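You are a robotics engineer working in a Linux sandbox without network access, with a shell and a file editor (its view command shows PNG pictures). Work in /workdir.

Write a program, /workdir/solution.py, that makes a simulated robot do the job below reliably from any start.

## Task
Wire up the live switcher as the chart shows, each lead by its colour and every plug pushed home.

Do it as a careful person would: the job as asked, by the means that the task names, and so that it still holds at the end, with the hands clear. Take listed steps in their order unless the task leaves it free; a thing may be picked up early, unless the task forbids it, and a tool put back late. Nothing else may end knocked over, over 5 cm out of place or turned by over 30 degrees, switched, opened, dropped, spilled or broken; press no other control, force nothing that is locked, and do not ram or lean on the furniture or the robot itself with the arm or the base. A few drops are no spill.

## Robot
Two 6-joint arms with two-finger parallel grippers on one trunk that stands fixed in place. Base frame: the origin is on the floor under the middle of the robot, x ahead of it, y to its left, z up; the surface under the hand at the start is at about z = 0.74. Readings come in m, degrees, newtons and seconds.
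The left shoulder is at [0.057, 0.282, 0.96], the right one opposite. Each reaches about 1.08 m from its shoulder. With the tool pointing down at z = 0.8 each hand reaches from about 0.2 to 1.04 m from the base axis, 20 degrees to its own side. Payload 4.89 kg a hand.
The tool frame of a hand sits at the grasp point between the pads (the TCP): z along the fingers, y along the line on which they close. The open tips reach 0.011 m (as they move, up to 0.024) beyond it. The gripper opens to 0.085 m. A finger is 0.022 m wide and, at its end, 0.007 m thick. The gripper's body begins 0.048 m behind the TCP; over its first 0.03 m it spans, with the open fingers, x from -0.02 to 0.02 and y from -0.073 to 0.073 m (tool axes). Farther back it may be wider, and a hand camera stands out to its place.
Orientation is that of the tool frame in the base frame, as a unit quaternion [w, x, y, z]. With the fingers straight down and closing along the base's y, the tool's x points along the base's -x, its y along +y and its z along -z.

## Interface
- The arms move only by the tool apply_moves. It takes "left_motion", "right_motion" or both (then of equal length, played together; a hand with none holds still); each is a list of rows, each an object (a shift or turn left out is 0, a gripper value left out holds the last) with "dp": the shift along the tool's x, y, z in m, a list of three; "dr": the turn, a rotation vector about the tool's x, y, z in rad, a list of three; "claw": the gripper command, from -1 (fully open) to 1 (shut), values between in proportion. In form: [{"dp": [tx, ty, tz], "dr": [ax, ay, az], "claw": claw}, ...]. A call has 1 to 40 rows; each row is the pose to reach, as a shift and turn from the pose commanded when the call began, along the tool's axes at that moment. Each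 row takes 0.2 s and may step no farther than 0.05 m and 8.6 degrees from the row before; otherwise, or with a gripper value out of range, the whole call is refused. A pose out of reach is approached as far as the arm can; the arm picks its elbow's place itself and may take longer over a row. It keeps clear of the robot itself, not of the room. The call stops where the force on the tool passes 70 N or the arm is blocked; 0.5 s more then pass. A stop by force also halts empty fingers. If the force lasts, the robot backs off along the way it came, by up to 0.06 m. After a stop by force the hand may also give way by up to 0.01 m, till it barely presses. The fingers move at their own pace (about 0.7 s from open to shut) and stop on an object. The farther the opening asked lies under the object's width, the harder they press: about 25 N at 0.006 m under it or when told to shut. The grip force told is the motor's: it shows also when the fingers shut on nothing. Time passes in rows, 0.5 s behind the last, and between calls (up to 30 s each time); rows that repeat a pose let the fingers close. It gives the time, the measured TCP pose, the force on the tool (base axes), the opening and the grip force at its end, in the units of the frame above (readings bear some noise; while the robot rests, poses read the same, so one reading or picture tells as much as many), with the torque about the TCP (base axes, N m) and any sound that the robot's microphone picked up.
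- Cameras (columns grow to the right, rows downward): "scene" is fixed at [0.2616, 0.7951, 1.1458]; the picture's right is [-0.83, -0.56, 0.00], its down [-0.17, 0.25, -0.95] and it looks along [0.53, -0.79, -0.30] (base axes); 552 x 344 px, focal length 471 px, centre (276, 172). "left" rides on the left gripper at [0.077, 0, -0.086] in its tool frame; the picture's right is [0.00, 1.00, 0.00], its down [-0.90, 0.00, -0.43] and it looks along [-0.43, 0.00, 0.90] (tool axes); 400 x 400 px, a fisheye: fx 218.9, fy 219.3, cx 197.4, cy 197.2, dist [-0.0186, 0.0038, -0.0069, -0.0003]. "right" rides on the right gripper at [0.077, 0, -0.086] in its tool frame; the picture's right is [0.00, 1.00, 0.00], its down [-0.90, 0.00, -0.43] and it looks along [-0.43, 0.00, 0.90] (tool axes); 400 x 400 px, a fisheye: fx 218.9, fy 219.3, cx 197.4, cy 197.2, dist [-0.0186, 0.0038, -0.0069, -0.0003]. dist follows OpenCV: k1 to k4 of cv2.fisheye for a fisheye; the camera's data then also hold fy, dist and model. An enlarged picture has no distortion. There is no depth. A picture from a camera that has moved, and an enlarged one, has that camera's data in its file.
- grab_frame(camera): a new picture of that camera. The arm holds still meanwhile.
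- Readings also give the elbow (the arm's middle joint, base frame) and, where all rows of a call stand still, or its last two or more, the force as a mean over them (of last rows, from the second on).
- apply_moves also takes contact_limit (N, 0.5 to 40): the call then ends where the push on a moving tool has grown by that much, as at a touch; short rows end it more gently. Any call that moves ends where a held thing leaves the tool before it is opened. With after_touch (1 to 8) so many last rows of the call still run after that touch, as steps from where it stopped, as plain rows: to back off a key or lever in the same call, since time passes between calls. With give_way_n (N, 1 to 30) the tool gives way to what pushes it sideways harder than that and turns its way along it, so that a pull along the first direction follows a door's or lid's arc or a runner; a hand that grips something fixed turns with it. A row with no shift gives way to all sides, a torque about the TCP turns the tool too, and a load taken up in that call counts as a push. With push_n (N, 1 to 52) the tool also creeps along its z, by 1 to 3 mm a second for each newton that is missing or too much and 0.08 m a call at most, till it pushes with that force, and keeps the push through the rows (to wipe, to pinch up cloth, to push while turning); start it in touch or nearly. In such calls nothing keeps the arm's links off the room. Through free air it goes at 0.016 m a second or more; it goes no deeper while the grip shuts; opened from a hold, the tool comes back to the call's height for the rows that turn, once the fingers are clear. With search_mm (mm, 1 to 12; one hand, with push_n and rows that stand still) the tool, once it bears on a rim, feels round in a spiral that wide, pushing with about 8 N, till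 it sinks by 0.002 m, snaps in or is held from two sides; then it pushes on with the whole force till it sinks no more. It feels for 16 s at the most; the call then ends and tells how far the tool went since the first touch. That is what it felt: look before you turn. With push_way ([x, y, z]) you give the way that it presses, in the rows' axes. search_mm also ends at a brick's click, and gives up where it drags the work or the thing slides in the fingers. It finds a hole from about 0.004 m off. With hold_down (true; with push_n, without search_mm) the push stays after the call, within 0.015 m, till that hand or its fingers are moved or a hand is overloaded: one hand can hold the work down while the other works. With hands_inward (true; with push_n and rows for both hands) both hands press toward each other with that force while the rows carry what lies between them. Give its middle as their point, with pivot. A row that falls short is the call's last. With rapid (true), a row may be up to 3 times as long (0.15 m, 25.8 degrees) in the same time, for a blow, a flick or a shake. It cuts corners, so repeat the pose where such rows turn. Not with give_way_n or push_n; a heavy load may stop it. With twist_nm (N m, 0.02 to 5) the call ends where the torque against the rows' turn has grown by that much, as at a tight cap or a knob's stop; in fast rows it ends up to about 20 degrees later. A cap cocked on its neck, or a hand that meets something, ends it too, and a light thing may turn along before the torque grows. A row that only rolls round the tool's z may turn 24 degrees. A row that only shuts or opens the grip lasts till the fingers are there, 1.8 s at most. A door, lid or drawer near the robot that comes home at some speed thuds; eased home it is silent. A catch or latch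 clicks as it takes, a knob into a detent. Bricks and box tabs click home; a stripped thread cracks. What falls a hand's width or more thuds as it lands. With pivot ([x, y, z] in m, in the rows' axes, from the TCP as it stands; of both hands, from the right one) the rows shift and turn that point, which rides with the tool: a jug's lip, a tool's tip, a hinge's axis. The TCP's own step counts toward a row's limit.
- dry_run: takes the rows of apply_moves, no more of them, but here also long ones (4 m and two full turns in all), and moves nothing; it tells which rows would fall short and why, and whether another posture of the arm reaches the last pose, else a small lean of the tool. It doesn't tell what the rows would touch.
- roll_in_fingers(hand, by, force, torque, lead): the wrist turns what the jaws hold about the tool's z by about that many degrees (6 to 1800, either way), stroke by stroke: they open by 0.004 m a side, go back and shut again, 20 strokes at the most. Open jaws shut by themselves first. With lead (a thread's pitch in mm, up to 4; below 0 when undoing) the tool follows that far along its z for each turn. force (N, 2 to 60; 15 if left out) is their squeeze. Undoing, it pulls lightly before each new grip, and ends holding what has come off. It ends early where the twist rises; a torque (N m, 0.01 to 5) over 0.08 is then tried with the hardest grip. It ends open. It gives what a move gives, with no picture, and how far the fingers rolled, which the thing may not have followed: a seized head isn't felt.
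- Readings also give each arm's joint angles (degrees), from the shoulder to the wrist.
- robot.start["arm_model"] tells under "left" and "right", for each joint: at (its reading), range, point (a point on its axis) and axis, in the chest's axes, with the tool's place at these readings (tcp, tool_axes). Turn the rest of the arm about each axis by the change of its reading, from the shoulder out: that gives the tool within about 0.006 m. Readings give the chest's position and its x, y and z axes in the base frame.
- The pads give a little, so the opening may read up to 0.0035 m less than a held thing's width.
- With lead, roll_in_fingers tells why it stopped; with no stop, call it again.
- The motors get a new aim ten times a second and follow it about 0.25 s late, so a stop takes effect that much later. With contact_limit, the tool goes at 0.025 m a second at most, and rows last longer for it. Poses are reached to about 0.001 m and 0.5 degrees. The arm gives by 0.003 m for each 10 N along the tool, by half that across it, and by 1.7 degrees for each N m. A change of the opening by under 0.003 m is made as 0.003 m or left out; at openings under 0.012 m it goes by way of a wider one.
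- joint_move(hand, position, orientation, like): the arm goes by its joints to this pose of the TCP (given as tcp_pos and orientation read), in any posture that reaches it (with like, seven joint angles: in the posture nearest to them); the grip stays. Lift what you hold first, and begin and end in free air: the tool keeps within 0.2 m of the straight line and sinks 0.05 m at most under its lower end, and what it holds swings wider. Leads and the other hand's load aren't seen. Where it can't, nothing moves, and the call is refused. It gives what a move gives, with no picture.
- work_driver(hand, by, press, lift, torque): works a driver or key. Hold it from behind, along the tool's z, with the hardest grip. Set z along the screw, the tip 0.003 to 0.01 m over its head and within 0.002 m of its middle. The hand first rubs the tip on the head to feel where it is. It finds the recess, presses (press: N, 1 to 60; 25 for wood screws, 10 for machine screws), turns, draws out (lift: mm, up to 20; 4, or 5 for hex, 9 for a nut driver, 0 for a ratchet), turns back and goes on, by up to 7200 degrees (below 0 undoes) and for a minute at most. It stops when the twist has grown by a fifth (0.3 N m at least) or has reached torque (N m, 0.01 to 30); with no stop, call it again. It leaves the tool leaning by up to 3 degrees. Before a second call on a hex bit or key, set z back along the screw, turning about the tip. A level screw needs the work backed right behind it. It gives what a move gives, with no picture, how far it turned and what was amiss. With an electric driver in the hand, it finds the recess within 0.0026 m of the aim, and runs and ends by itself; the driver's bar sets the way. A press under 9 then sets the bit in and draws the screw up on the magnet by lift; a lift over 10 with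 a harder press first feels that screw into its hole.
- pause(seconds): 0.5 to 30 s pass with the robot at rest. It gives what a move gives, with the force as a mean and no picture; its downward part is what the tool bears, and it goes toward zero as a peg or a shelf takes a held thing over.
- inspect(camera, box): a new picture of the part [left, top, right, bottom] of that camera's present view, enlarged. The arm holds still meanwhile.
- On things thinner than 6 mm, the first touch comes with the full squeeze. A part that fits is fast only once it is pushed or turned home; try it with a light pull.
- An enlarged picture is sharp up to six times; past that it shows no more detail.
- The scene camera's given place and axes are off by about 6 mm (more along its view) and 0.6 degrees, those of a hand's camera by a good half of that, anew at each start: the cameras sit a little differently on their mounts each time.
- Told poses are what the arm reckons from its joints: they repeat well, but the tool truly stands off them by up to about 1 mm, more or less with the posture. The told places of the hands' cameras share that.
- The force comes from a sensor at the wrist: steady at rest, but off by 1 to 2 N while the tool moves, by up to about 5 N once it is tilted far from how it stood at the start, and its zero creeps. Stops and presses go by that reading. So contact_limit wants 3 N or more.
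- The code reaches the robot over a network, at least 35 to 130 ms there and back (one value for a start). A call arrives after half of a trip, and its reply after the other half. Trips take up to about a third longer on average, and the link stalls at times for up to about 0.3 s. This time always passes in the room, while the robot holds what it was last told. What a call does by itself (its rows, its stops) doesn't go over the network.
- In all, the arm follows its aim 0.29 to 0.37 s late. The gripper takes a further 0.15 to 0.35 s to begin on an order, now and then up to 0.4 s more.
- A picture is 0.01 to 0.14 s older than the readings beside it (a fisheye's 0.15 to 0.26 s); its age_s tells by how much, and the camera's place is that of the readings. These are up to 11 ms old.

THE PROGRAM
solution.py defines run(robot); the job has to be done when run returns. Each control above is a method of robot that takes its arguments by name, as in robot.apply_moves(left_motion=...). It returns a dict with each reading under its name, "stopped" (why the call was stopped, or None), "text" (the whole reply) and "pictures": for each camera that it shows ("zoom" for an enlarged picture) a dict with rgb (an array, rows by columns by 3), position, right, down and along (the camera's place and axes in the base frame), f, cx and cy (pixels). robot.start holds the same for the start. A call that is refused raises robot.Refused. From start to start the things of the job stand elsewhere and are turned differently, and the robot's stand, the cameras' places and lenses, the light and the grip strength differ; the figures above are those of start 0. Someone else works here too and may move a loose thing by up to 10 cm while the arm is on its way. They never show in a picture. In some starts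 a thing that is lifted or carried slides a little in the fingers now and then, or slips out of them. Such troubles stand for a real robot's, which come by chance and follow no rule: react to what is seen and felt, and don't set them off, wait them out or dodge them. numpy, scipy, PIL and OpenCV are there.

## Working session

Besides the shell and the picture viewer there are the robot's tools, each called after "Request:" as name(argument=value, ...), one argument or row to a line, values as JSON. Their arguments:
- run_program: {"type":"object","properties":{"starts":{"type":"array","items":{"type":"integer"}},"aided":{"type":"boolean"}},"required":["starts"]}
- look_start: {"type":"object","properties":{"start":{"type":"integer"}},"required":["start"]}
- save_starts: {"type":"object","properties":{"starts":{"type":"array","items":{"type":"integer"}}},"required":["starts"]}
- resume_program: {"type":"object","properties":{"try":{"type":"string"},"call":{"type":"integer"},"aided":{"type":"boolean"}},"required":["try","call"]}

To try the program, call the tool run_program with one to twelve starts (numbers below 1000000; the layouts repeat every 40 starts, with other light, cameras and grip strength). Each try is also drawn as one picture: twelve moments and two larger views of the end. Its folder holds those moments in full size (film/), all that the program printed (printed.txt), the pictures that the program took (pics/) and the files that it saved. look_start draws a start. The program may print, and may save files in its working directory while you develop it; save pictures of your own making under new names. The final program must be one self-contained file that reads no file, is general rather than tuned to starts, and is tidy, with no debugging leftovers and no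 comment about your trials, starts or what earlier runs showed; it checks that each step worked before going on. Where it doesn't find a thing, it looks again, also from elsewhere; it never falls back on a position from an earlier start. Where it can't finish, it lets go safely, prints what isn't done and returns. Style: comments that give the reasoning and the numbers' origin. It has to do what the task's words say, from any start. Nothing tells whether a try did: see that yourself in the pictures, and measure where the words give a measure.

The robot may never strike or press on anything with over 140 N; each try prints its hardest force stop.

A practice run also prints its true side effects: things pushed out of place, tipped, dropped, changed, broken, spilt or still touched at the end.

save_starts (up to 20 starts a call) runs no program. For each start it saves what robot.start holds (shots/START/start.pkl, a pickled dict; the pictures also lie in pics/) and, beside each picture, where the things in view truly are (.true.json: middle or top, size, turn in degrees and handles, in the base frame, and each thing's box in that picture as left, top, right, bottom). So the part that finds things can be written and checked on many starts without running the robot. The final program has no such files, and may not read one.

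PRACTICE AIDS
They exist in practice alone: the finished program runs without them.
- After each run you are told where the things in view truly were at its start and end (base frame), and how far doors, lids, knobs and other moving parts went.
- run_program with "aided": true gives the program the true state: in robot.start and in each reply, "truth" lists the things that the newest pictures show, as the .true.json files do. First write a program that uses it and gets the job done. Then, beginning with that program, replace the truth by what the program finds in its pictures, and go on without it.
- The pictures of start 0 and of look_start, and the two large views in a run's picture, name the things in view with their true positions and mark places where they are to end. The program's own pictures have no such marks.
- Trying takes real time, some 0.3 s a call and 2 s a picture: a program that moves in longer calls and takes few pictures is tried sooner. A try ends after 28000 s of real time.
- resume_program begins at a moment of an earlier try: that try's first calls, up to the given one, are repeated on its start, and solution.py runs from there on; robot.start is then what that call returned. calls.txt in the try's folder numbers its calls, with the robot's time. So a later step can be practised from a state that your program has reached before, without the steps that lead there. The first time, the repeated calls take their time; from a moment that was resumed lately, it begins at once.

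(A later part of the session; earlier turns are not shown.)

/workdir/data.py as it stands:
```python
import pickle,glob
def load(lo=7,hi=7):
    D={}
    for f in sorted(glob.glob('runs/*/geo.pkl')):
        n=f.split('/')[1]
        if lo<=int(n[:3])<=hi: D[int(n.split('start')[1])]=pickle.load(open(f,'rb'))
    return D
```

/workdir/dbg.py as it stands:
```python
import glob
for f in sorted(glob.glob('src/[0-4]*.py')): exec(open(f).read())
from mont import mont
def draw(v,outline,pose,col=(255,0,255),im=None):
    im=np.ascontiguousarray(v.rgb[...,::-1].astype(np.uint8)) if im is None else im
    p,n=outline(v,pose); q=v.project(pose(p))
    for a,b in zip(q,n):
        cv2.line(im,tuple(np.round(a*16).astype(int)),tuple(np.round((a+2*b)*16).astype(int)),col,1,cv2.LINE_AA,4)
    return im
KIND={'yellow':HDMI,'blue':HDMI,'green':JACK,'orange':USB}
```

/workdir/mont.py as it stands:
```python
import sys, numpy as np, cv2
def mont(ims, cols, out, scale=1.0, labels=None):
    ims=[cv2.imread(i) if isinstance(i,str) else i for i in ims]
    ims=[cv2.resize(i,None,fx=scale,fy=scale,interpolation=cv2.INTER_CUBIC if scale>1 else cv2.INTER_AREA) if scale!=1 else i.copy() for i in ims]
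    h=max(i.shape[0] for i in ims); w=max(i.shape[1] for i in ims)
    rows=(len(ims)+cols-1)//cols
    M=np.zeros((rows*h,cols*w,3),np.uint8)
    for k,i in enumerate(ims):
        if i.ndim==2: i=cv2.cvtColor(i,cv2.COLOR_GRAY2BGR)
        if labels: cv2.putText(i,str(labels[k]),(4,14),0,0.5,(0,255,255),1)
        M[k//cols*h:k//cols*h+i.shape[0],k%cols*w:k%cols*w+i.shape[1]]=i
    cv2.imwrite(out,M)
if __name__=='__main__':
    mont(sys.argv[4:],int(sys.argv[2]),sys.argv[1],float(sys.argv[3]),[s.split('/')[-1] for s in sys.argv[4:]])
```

View /workdir/start0/pics/000_scene.png

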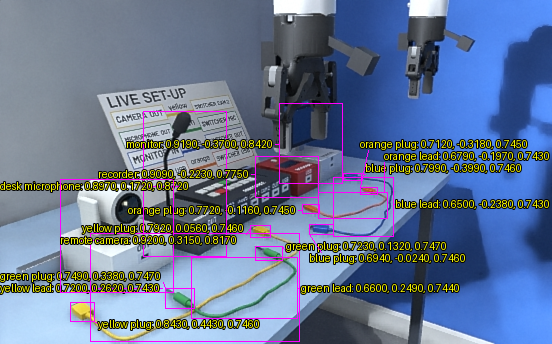

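```bash
cd /workdir && cat > t5.py <<'E'
from dbg import *
from data import *
D=load()
ims=[];L=[]
for s in D:
    for h,c,_ in D[s]['survey']:
        ims.append(c['rgb'][::-1,::-1,::-1].copy()); L.append(f'{s}{h}')
mont(ims[:12],4,'v/a.png',1.0,L)
mont(ims[12:],4,'v/b.png',1.0,L[12:])
import json
print(json.dumps([t for t in D[0]['truth']][:60])[:7000])
E
python3 t5.py; ls shots/0 shots/0/pics
```

```text
[{"name": "yellow lead", "centre": [0.72, 0.262, 0.743], "corners": [[0.769, 0.059, 0.746], [0.819, 0.446, 0.746], [0.742, 0.449, 0.743], [0.688, 0.081, 0.743]], "top_z": 0.746}, {"name": "yellow plug", "centre": [0.843, 0.443, 0.746], "size": [0.02, 0.012, 0.051], "yaw": -97.0, "tilt": 90, "foot_top_z": [0.74, 0.752]}, {"name": "yellow plug", "centre": [0.792, 0.056, 0.746], "size": [0.02, 0.012, 0.051], "yaw": -97.0, "tilt": 90, "foot_top_z": [0.74, 0.752]}, {"name": "green lead", "centre": [0.66, 0.249, 0.744], "corners": [[0.689, 0.138, 0.748], [0.716, 0.345, 0.749], [0.67, 0.341, 0.745], [0.647, 0.158, 0.743]], "top_z": 0.749}, {"name": "green plug", "centre": [0.749, 0.338, 0.747], "size": [0.014, 0.014, 0.072], "yaw": -101.0, "tilt": 87, "foot_top_z": [0.738, 0.756]}, {"name": "green plug", "centre": [0.723, 0.132, 0.747], "size": [0.014, 0.014, 0.072], "yaw": -101.0, "tilt": 89, "foot_top_z": [0.739, 0.755]}, {"name": "blue lead", "centre": [0.65, -0.238, 0.743], "corners": [[0.698, -0.412, 0.743], [0.777, -0.405, 0.746], [0.671, -0.03, 0.746], [0.602, -0.06, 0.743]], "top_z": 0.746}, {"name": "blue plug", "centre": [0.694, -0.024, 0.746], "size": [0.02, 0.012, 0.051], "yaw": -74.0, "tilt": 90, "foot_top_z": [0.74, 0.752]}, {"name": "blue plug", "centre": [0.799, -0.399, 0.746], "size": [0.02, 0.012, 0.051], "yaw": -75.0, "tilt": 90, "foot_top_z": [0.74, 0.752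]}, {"name": "orange lead", "centre": [0.679, -0.197, 0.743], "corners": [[0.69, -0.311, 0.745], [0.749, -0.109, 0.745], [0.703, -0.109, 0.743], [0.654, -0.29, 0.743]], "top_z": 0.745}, {"name": "orange plug", "centre": [0.772, -0.116, 0.745], "size": [0.017, 0.01, 0.051], "yaw": -108.0, "tilt": 90, "foot_top_z": [0.74, 0.75]}, {"name": "orange plug", "centre": [0.712, -0.318, 0.745], "size": [0.017, 0.01, 0.051], "yaw": -108.0, "tilt": 90, "foot_top_z": [0.74, 0.75]}, {"name": "desk microphone", "centre": [0.897, 0.172, 0.872], "size": [0.085, 0.139, 0.265], "yaw": -86.0, "tilt": 0, "foot_top_z": [0.74, 1.005]}, {"name": "remote camera", "centre": [0.92, 0.315, 0.817], "size": [0.13, 0.139, 0.154], "yaw": -90.0, "tilt": 0, "foot_top_z": [0.74, 0.894]}, {"name": "recorder", "centre": [0.909, -0.223, 0.775], "size": [0.1, 0.139, 0.071], "yaw": -92.0, "tilt": 0, "foot_top_z": [0.74, 0.811]}, {"name": "monitor", "centre": [0.919, -0.37, 0.842], "size": [0.176, 0.139, 0.205], "yaw": -90.0, "tilt": 0, "foot_top_z": [0.74, 0.945]}, {"name": "switcher", "centre": [0.919, -0.02, 0.78], "size": [0.26, 0.139, 0.08], "yaw": -90.0, "tilt": 0, "foot_top_z": [0.74, 0.82]}]
shots/0:
pics
start.pkl

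shots/0/pics:
000_left.json
000_left.png
000_left.true.json
000_right.json
000_right.png
000_right.true.json
000_scene.json
000_scene.png
000_scene.true.json
```

View /workdir/v/a.png

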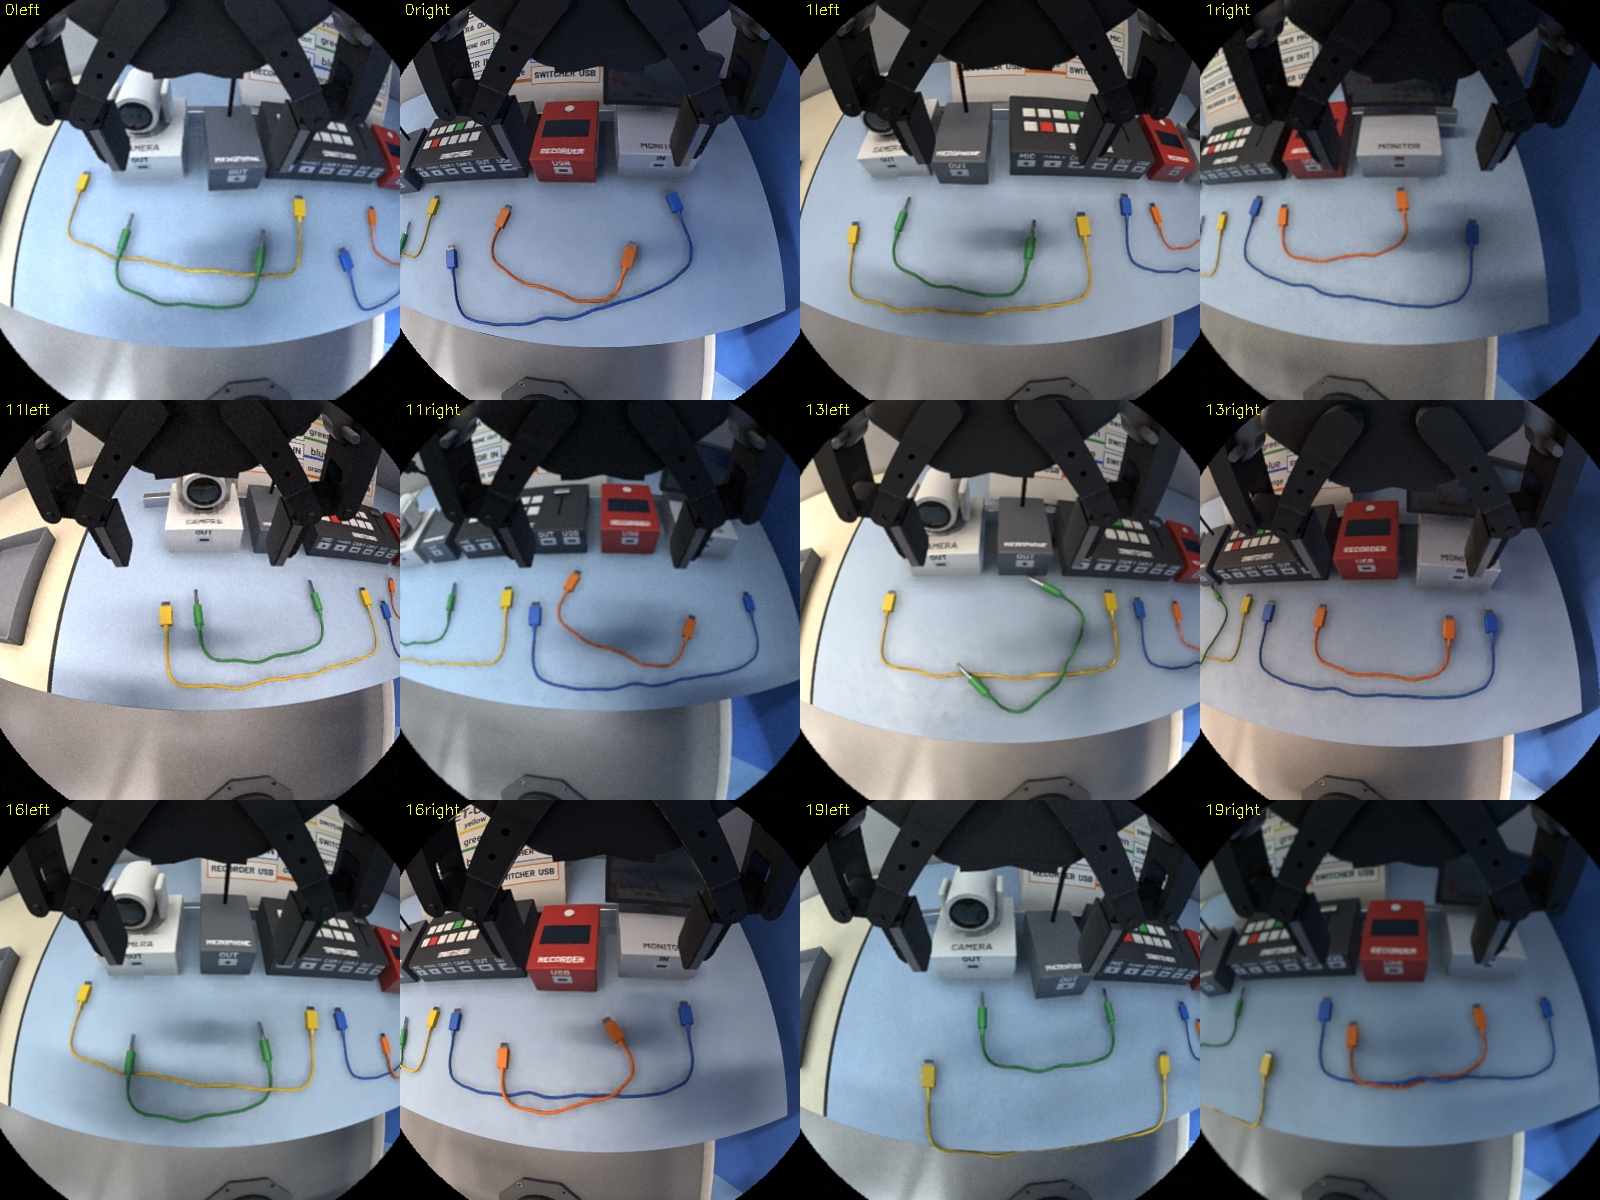

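View /workdir/v/b.png

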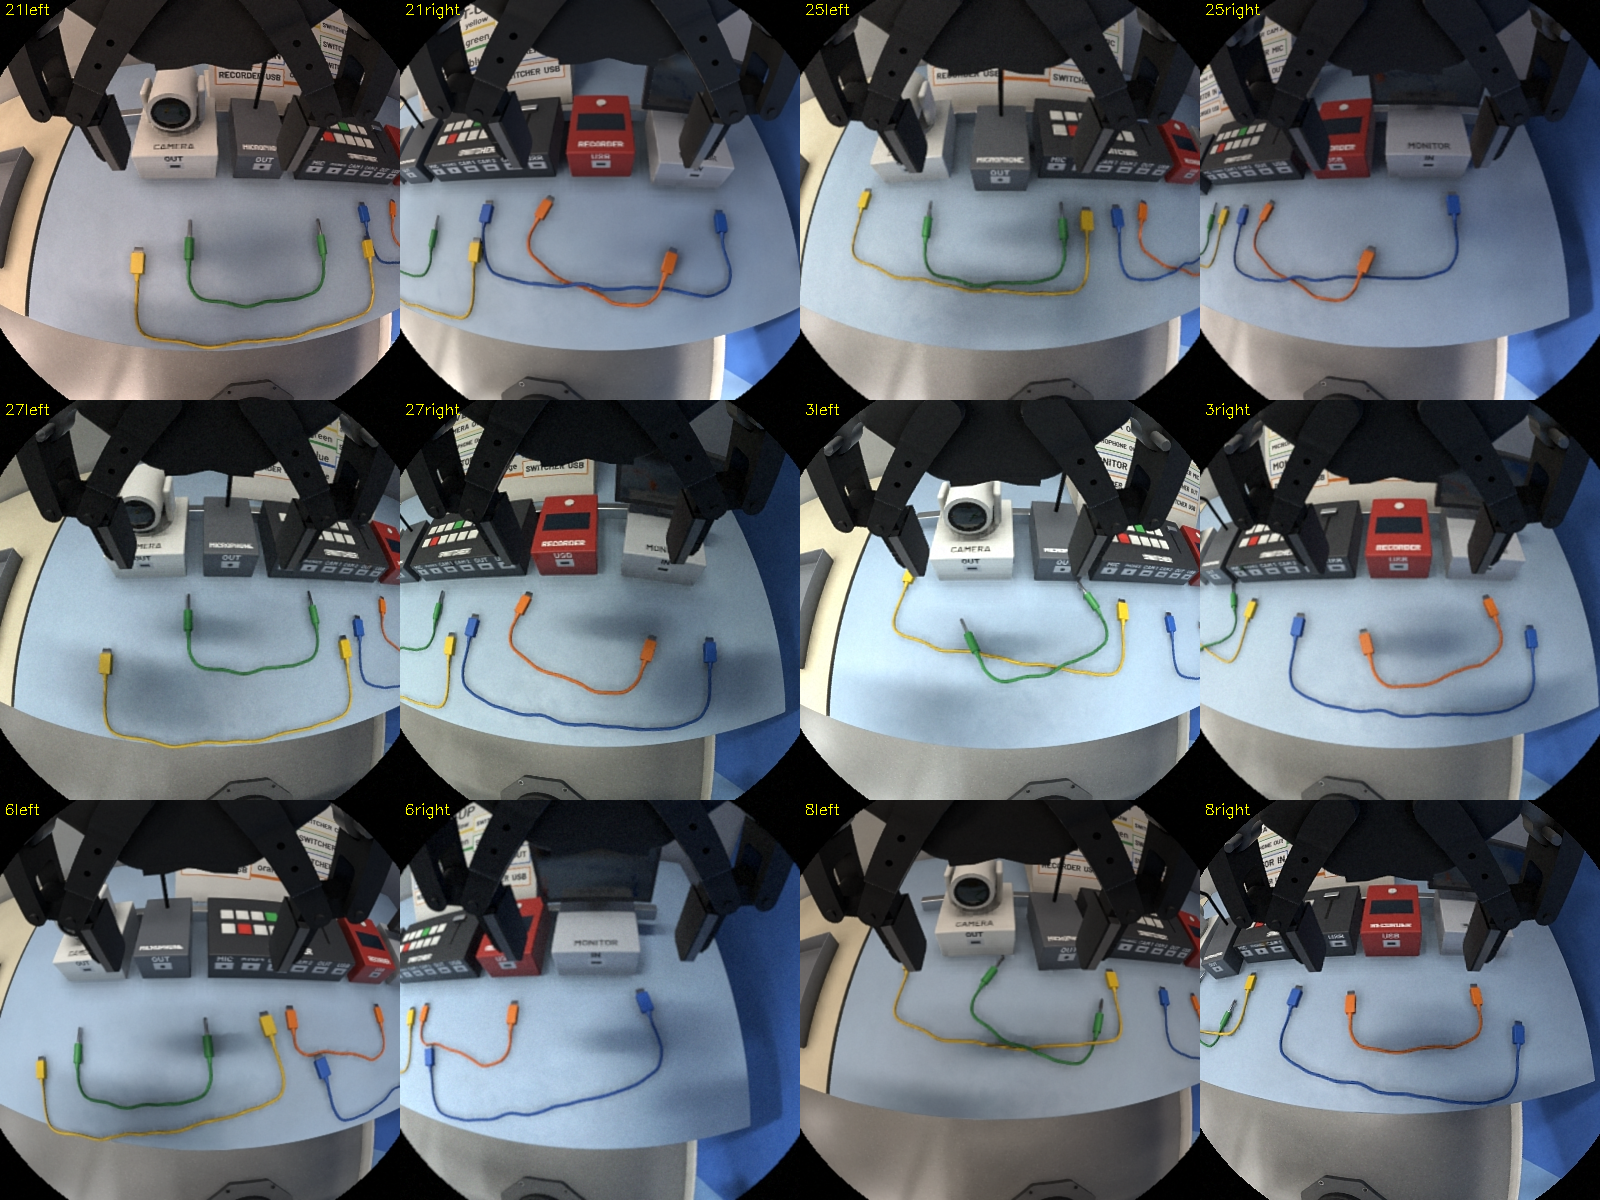

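```bash
cd /workdir && cat > t5.py <<'E'
from dbg import *
from data import *
import pickle
D=load()
ims=[];L=[]
for s in (0,8,19,27):
    for h,c,_ in D[s]['sockets']:
        ims.append(c['rgb'][::-1,::-1,::-1].copy()); L.append(f'{s}{h}')
mont(ims,4,'v/a.png',1.0,L)
ims=[];L=[]
for r in ('004','005','006'):
    g=pickle.load(open(f'runs/{r}_start0/geo.pkl','rb'))
    for t,c,_ in g:
        ims.append(c['rgb'][::-1,::-1,::-1].copy()); L.append(f'{r} {t}')
print(len(ims),L)
mont(ims[-24:],6,'v/b.png',0.7,L[-24:])
E
python3 t5.py; cat runs/006_start0/printed.txt | cut -c1-400 | head -60
```

```text
57 ['004 cam', '004 cam', '004 cam', '004 mic', '004 mic', '004 mic', '004 MIC', '004 MIC', '004 MIC', '004 CAM2', '004 CAM2', '004 CAM2', '004 OUT', '004 OUT', '004 OUT', '004 USB', '004 USB', '004 USB', '004 rec', '004 rec', '004 rec', '004 mon', '004 mon', '004 mon', '004 plug', '004 plug', '004 plug', '004 plug', '004 plug', '004 plug', '004 plug', '004 plug', '004 plug', '005 down', '005 shut', '005 up', '005 front', '005 front', '005 touch', '005 push', '005 push', '005 push', '006 down', '006 shut', '006 front', '006 front', '006 touch', '006 push', '006 push', '006 push', '006 down', '006 shut', '006 front', '006 front', '006 touch', '006 push', '006 push']
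pre 2.1 [0.7337, 0.3412, 0.8084] [0.128, 0.097, 0.987, -0.013] [-0.1, -0.5, 0.0] [0.07, -0.03, 0.02] 0.0325 0.0 []
down 4.0 [0.7337, 0.3407, 0.7672] [0.134, 0.093, 0.987, -0.013] [-0.2, -0.7, 0.1] [0.11, -0.04, 0.03] 0.0325 0.0 []
shut 5.7 [0.7339, 0.3407, 0.768] [0.126, 0.092, 0.988, -0.012] [-0.1, -0.2, -0.5] [0.05, -0.07, 0.03] 0.014 24.6 []
up 6.7 [0.7335, 0.3413, 0.8076] [0.133, 0.097, 0.986, -0.013] [-0.4, -0.4, -1.0] [0.03, -0.1, 0.01] 0.014 24.5 []
front 8.6 [0.746, 0.1616, 0.8006] [0.13, -0.033, 0.991, 0.004] [-0.3, 0.1, -0.6] [0.02, -0.05, 0.0] 0.014 24.7 []
front 9.7 [0.7731, 0.163, 0.8011] [0.13, -0.037, 0.991, 0.005] [-0.2, -0.4, -1.0] [0.09, -0.06, 0.01] 0.014 24.7 []
touch 11.9 [0.778, 0.1638, 0.8008] [0.13, -0.037, 0.991, 0.005] [-0.6, -0.3, -0.5] [0.04, -0.09, 0.0] 0.014 24.8 ["stopped in row 8 (left hand): the force on the tool changed by as much as was asked; the commanded pose now lies on the row's line, as far along as the tool got"]
     left green plug [0.794, 0.165, 0.78] -86.0 88
     left green plug [0.751, 0.081, 0.747] -13.0 88
     left desk microphone [0.897, 0.172, 0.872] -86.0 0
     scene green plug [0.794, 0.165, 0.78] -86.0 88
     scene green plug [0.751, 0.081, 0.747] -13.0 88
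     scene desk microphone [0.897, 0.172, 0.872] -86.0 0
push 14.9 [0.7993, 0.1646, 0.8005] [0.125, -0.036, 0.991, 0.005] [-13.4, -1.6, 1.4] [0.09, 0.06, 0.0] 0.014 24.4 []
     left green plug [0.815, 0.166, 0.78] -86.0 89
     left green plug [0.751, 0.081, 0.747] -13.0 88
     left desk microphone [0.9, 0.172, 0.872] -86.0 0
     scene green plug [0.815, 0.166, 0.78] -86.0 89
     scene green plug [0.751, 0.081, 0.747] -13.0 88
     scene desk microphone [0.9, 0.172, 0.872] -86.0 0
push 17.9 [0.8186, 0.1662, 0.7996] [0.125, -0.037, 0.991, 0.005] [-9.1, -1.3, -0.2] [0.07, 0.14, 0.01] 0.014 25.0 ['heard: snap']
     left green plug [0.834, 0.168, 0.78] -86.0 90
     left green plug [0.751, 0.081, 0.747] -13.0 88
     left desk microphone [0.909, 0.173, 0.872] -86.0 0
     scene green plug [0.834, 0.168, 0.78] -86.0 90
     scene green plug [0.751, 0.081, 0.747] -13.0 88
     scene desk microphone [0.909, 0.173, 0.872] -86.0 0
open 19.9 [0.8186, 0.1662, 0.7996] [0.124, -0.037, 0.992, 0.005] [-0.2, -0.6, -0.5] [0.08, -0.05, 0.05] 0.03 0.2 []
up 21.0 [0.8097, 0.1668, 0.8602] [0.13, -0.036, 0.991, 0.007] [0.0, -0.2, -0.6] [0.05, -0.05, 0.0] 0.03 0.1 []
     left green plug [0.834, 0.168, 0.78] -86.0 90
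     left green plug [0.751, 0.081, 0.747] -13.0 88
     left desk microphone [0.909, 0.173, 0.872] -86.0 0
     scene green plug [0.834, 0.168, 0.78] -86.0 90
     scene green plug [0.751, 0.081, 0.747] -13.0 88
     scene desk microphone [0.909, 0.173, 0.872] -86.0 0
pre 25.5 [0.7058, -0.3162, 0.8056] [0.128, 0.154, 0.979, -0.019] [0.5, -0.7, 0.0] [0.08, 0.05, 0.04] 0.0316 0.0 []
down 27.1 [0.7058, -0.3159, 0.7658] [0.13, 0.156, 0.979, -0.021] [-0.3, 0.2, -0.1] [-0.06, -0.07, 0.01] 0.0316 0.0 []
shut 28.8 [0.7057, -0.3161, 0.7666] [0.13, 0.156, 0.979, -0.021] [-0.5, -0.3, 2.3] [-0.04, -0.11, 0.0] 0.0171 24.7 []
up 29.8 [0.7057, -0.3162, 0.805] [0.13, 0.156, 0.979, -0.021] [-0.3, 0.7, -0.1] [-0.11, -0.03, -0.06] 0.0171 24.8 []
front 31.6 [0.7777, -0.2174, 0.8003] [0.128, 0.016, 0.992, 0.0] [-0.6, 0.0, -0.4] [-0.03, -0.09, 0.01] 0.0171 25.0 []
front 32.6 [0.8032, -0.22, 0.8004] [0.131, 0.015, 0.991, -0.005] [-0.7, -0.2, -0.3] [-0.01, -0.13, 0.0] 0.0171 24.6 []
touch 34.6 [0.8077, -0.2198, 0.8015] [0.132, 0.015, 0.991, -0.005] [-0.5, 0.4, 1.2] [-0.07, -0.12, 0.0] 0.0171 25.0 ["stopped in row 7 (right hand): the force on the tool changed by as much as was asked; the commanded pose now lies on the row's line, as far along as the tool got"]
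     right orange plug [0.812, -0.037, 0.745] -107.0 90
     right orange plug [0.814, -0.221, 0.78] -92.0 90
     right recorder [0.909, -0.223, 0.775] -92.0 0
     scene orange plug [0.812, -0.037, 0.745] -107.0 90
     scene orange plug [0.814, -0.221, 0.78] -92.0 90
     scene recorder [0.909, -0.223, 0.775] -92.0 0
push 37.7 [0.8259, -0.2201, 0.8011] [0.126, 0.015, 0.992, -0.005] [-9.4, 0.1, 0.7] [-0.08, 0.08, -0.03] 0.0168 25.1 ['heard: snap']
     right orange plug [0.813, -0.031, 0.745] -102.0 90
     right orange plug [0.832, -0.221, 0.78] -92.0 91
     right recorder [0.918, -0.223, 0.775] -92.0 0
     scene orange plug [0.813, -0.031, 0.745] -102.0 90
     scene orange plug [0.832, -0.221, 0.78] -92.0 91
     scene recorder [0.918, -0.223, 0.775] -92.0 0
open 39.7 [0.8259, -0.2201, 0.8012] [0.126, 0.015, 0.992, -0.005] [-1.0, 0.4, -0.3] [-0.08, -0.15, -0.02] 0.03 0.1 []
up 40.9 [0.818, -0.2205, 0.8603] [0.129, 0.016, 0.991, -0.003] [0.0, 0.4, -0.4] [-0.09, -0.03, -0.02] 0.03 0.0 []
     right orange plug [0.813, -0.031, 0.745] -102.0 90
     right orange plug [0.832, -0.221, 0.78] -92.0 91
     right recorder [0.918, -0.223, 0.775] -92.0 0
```

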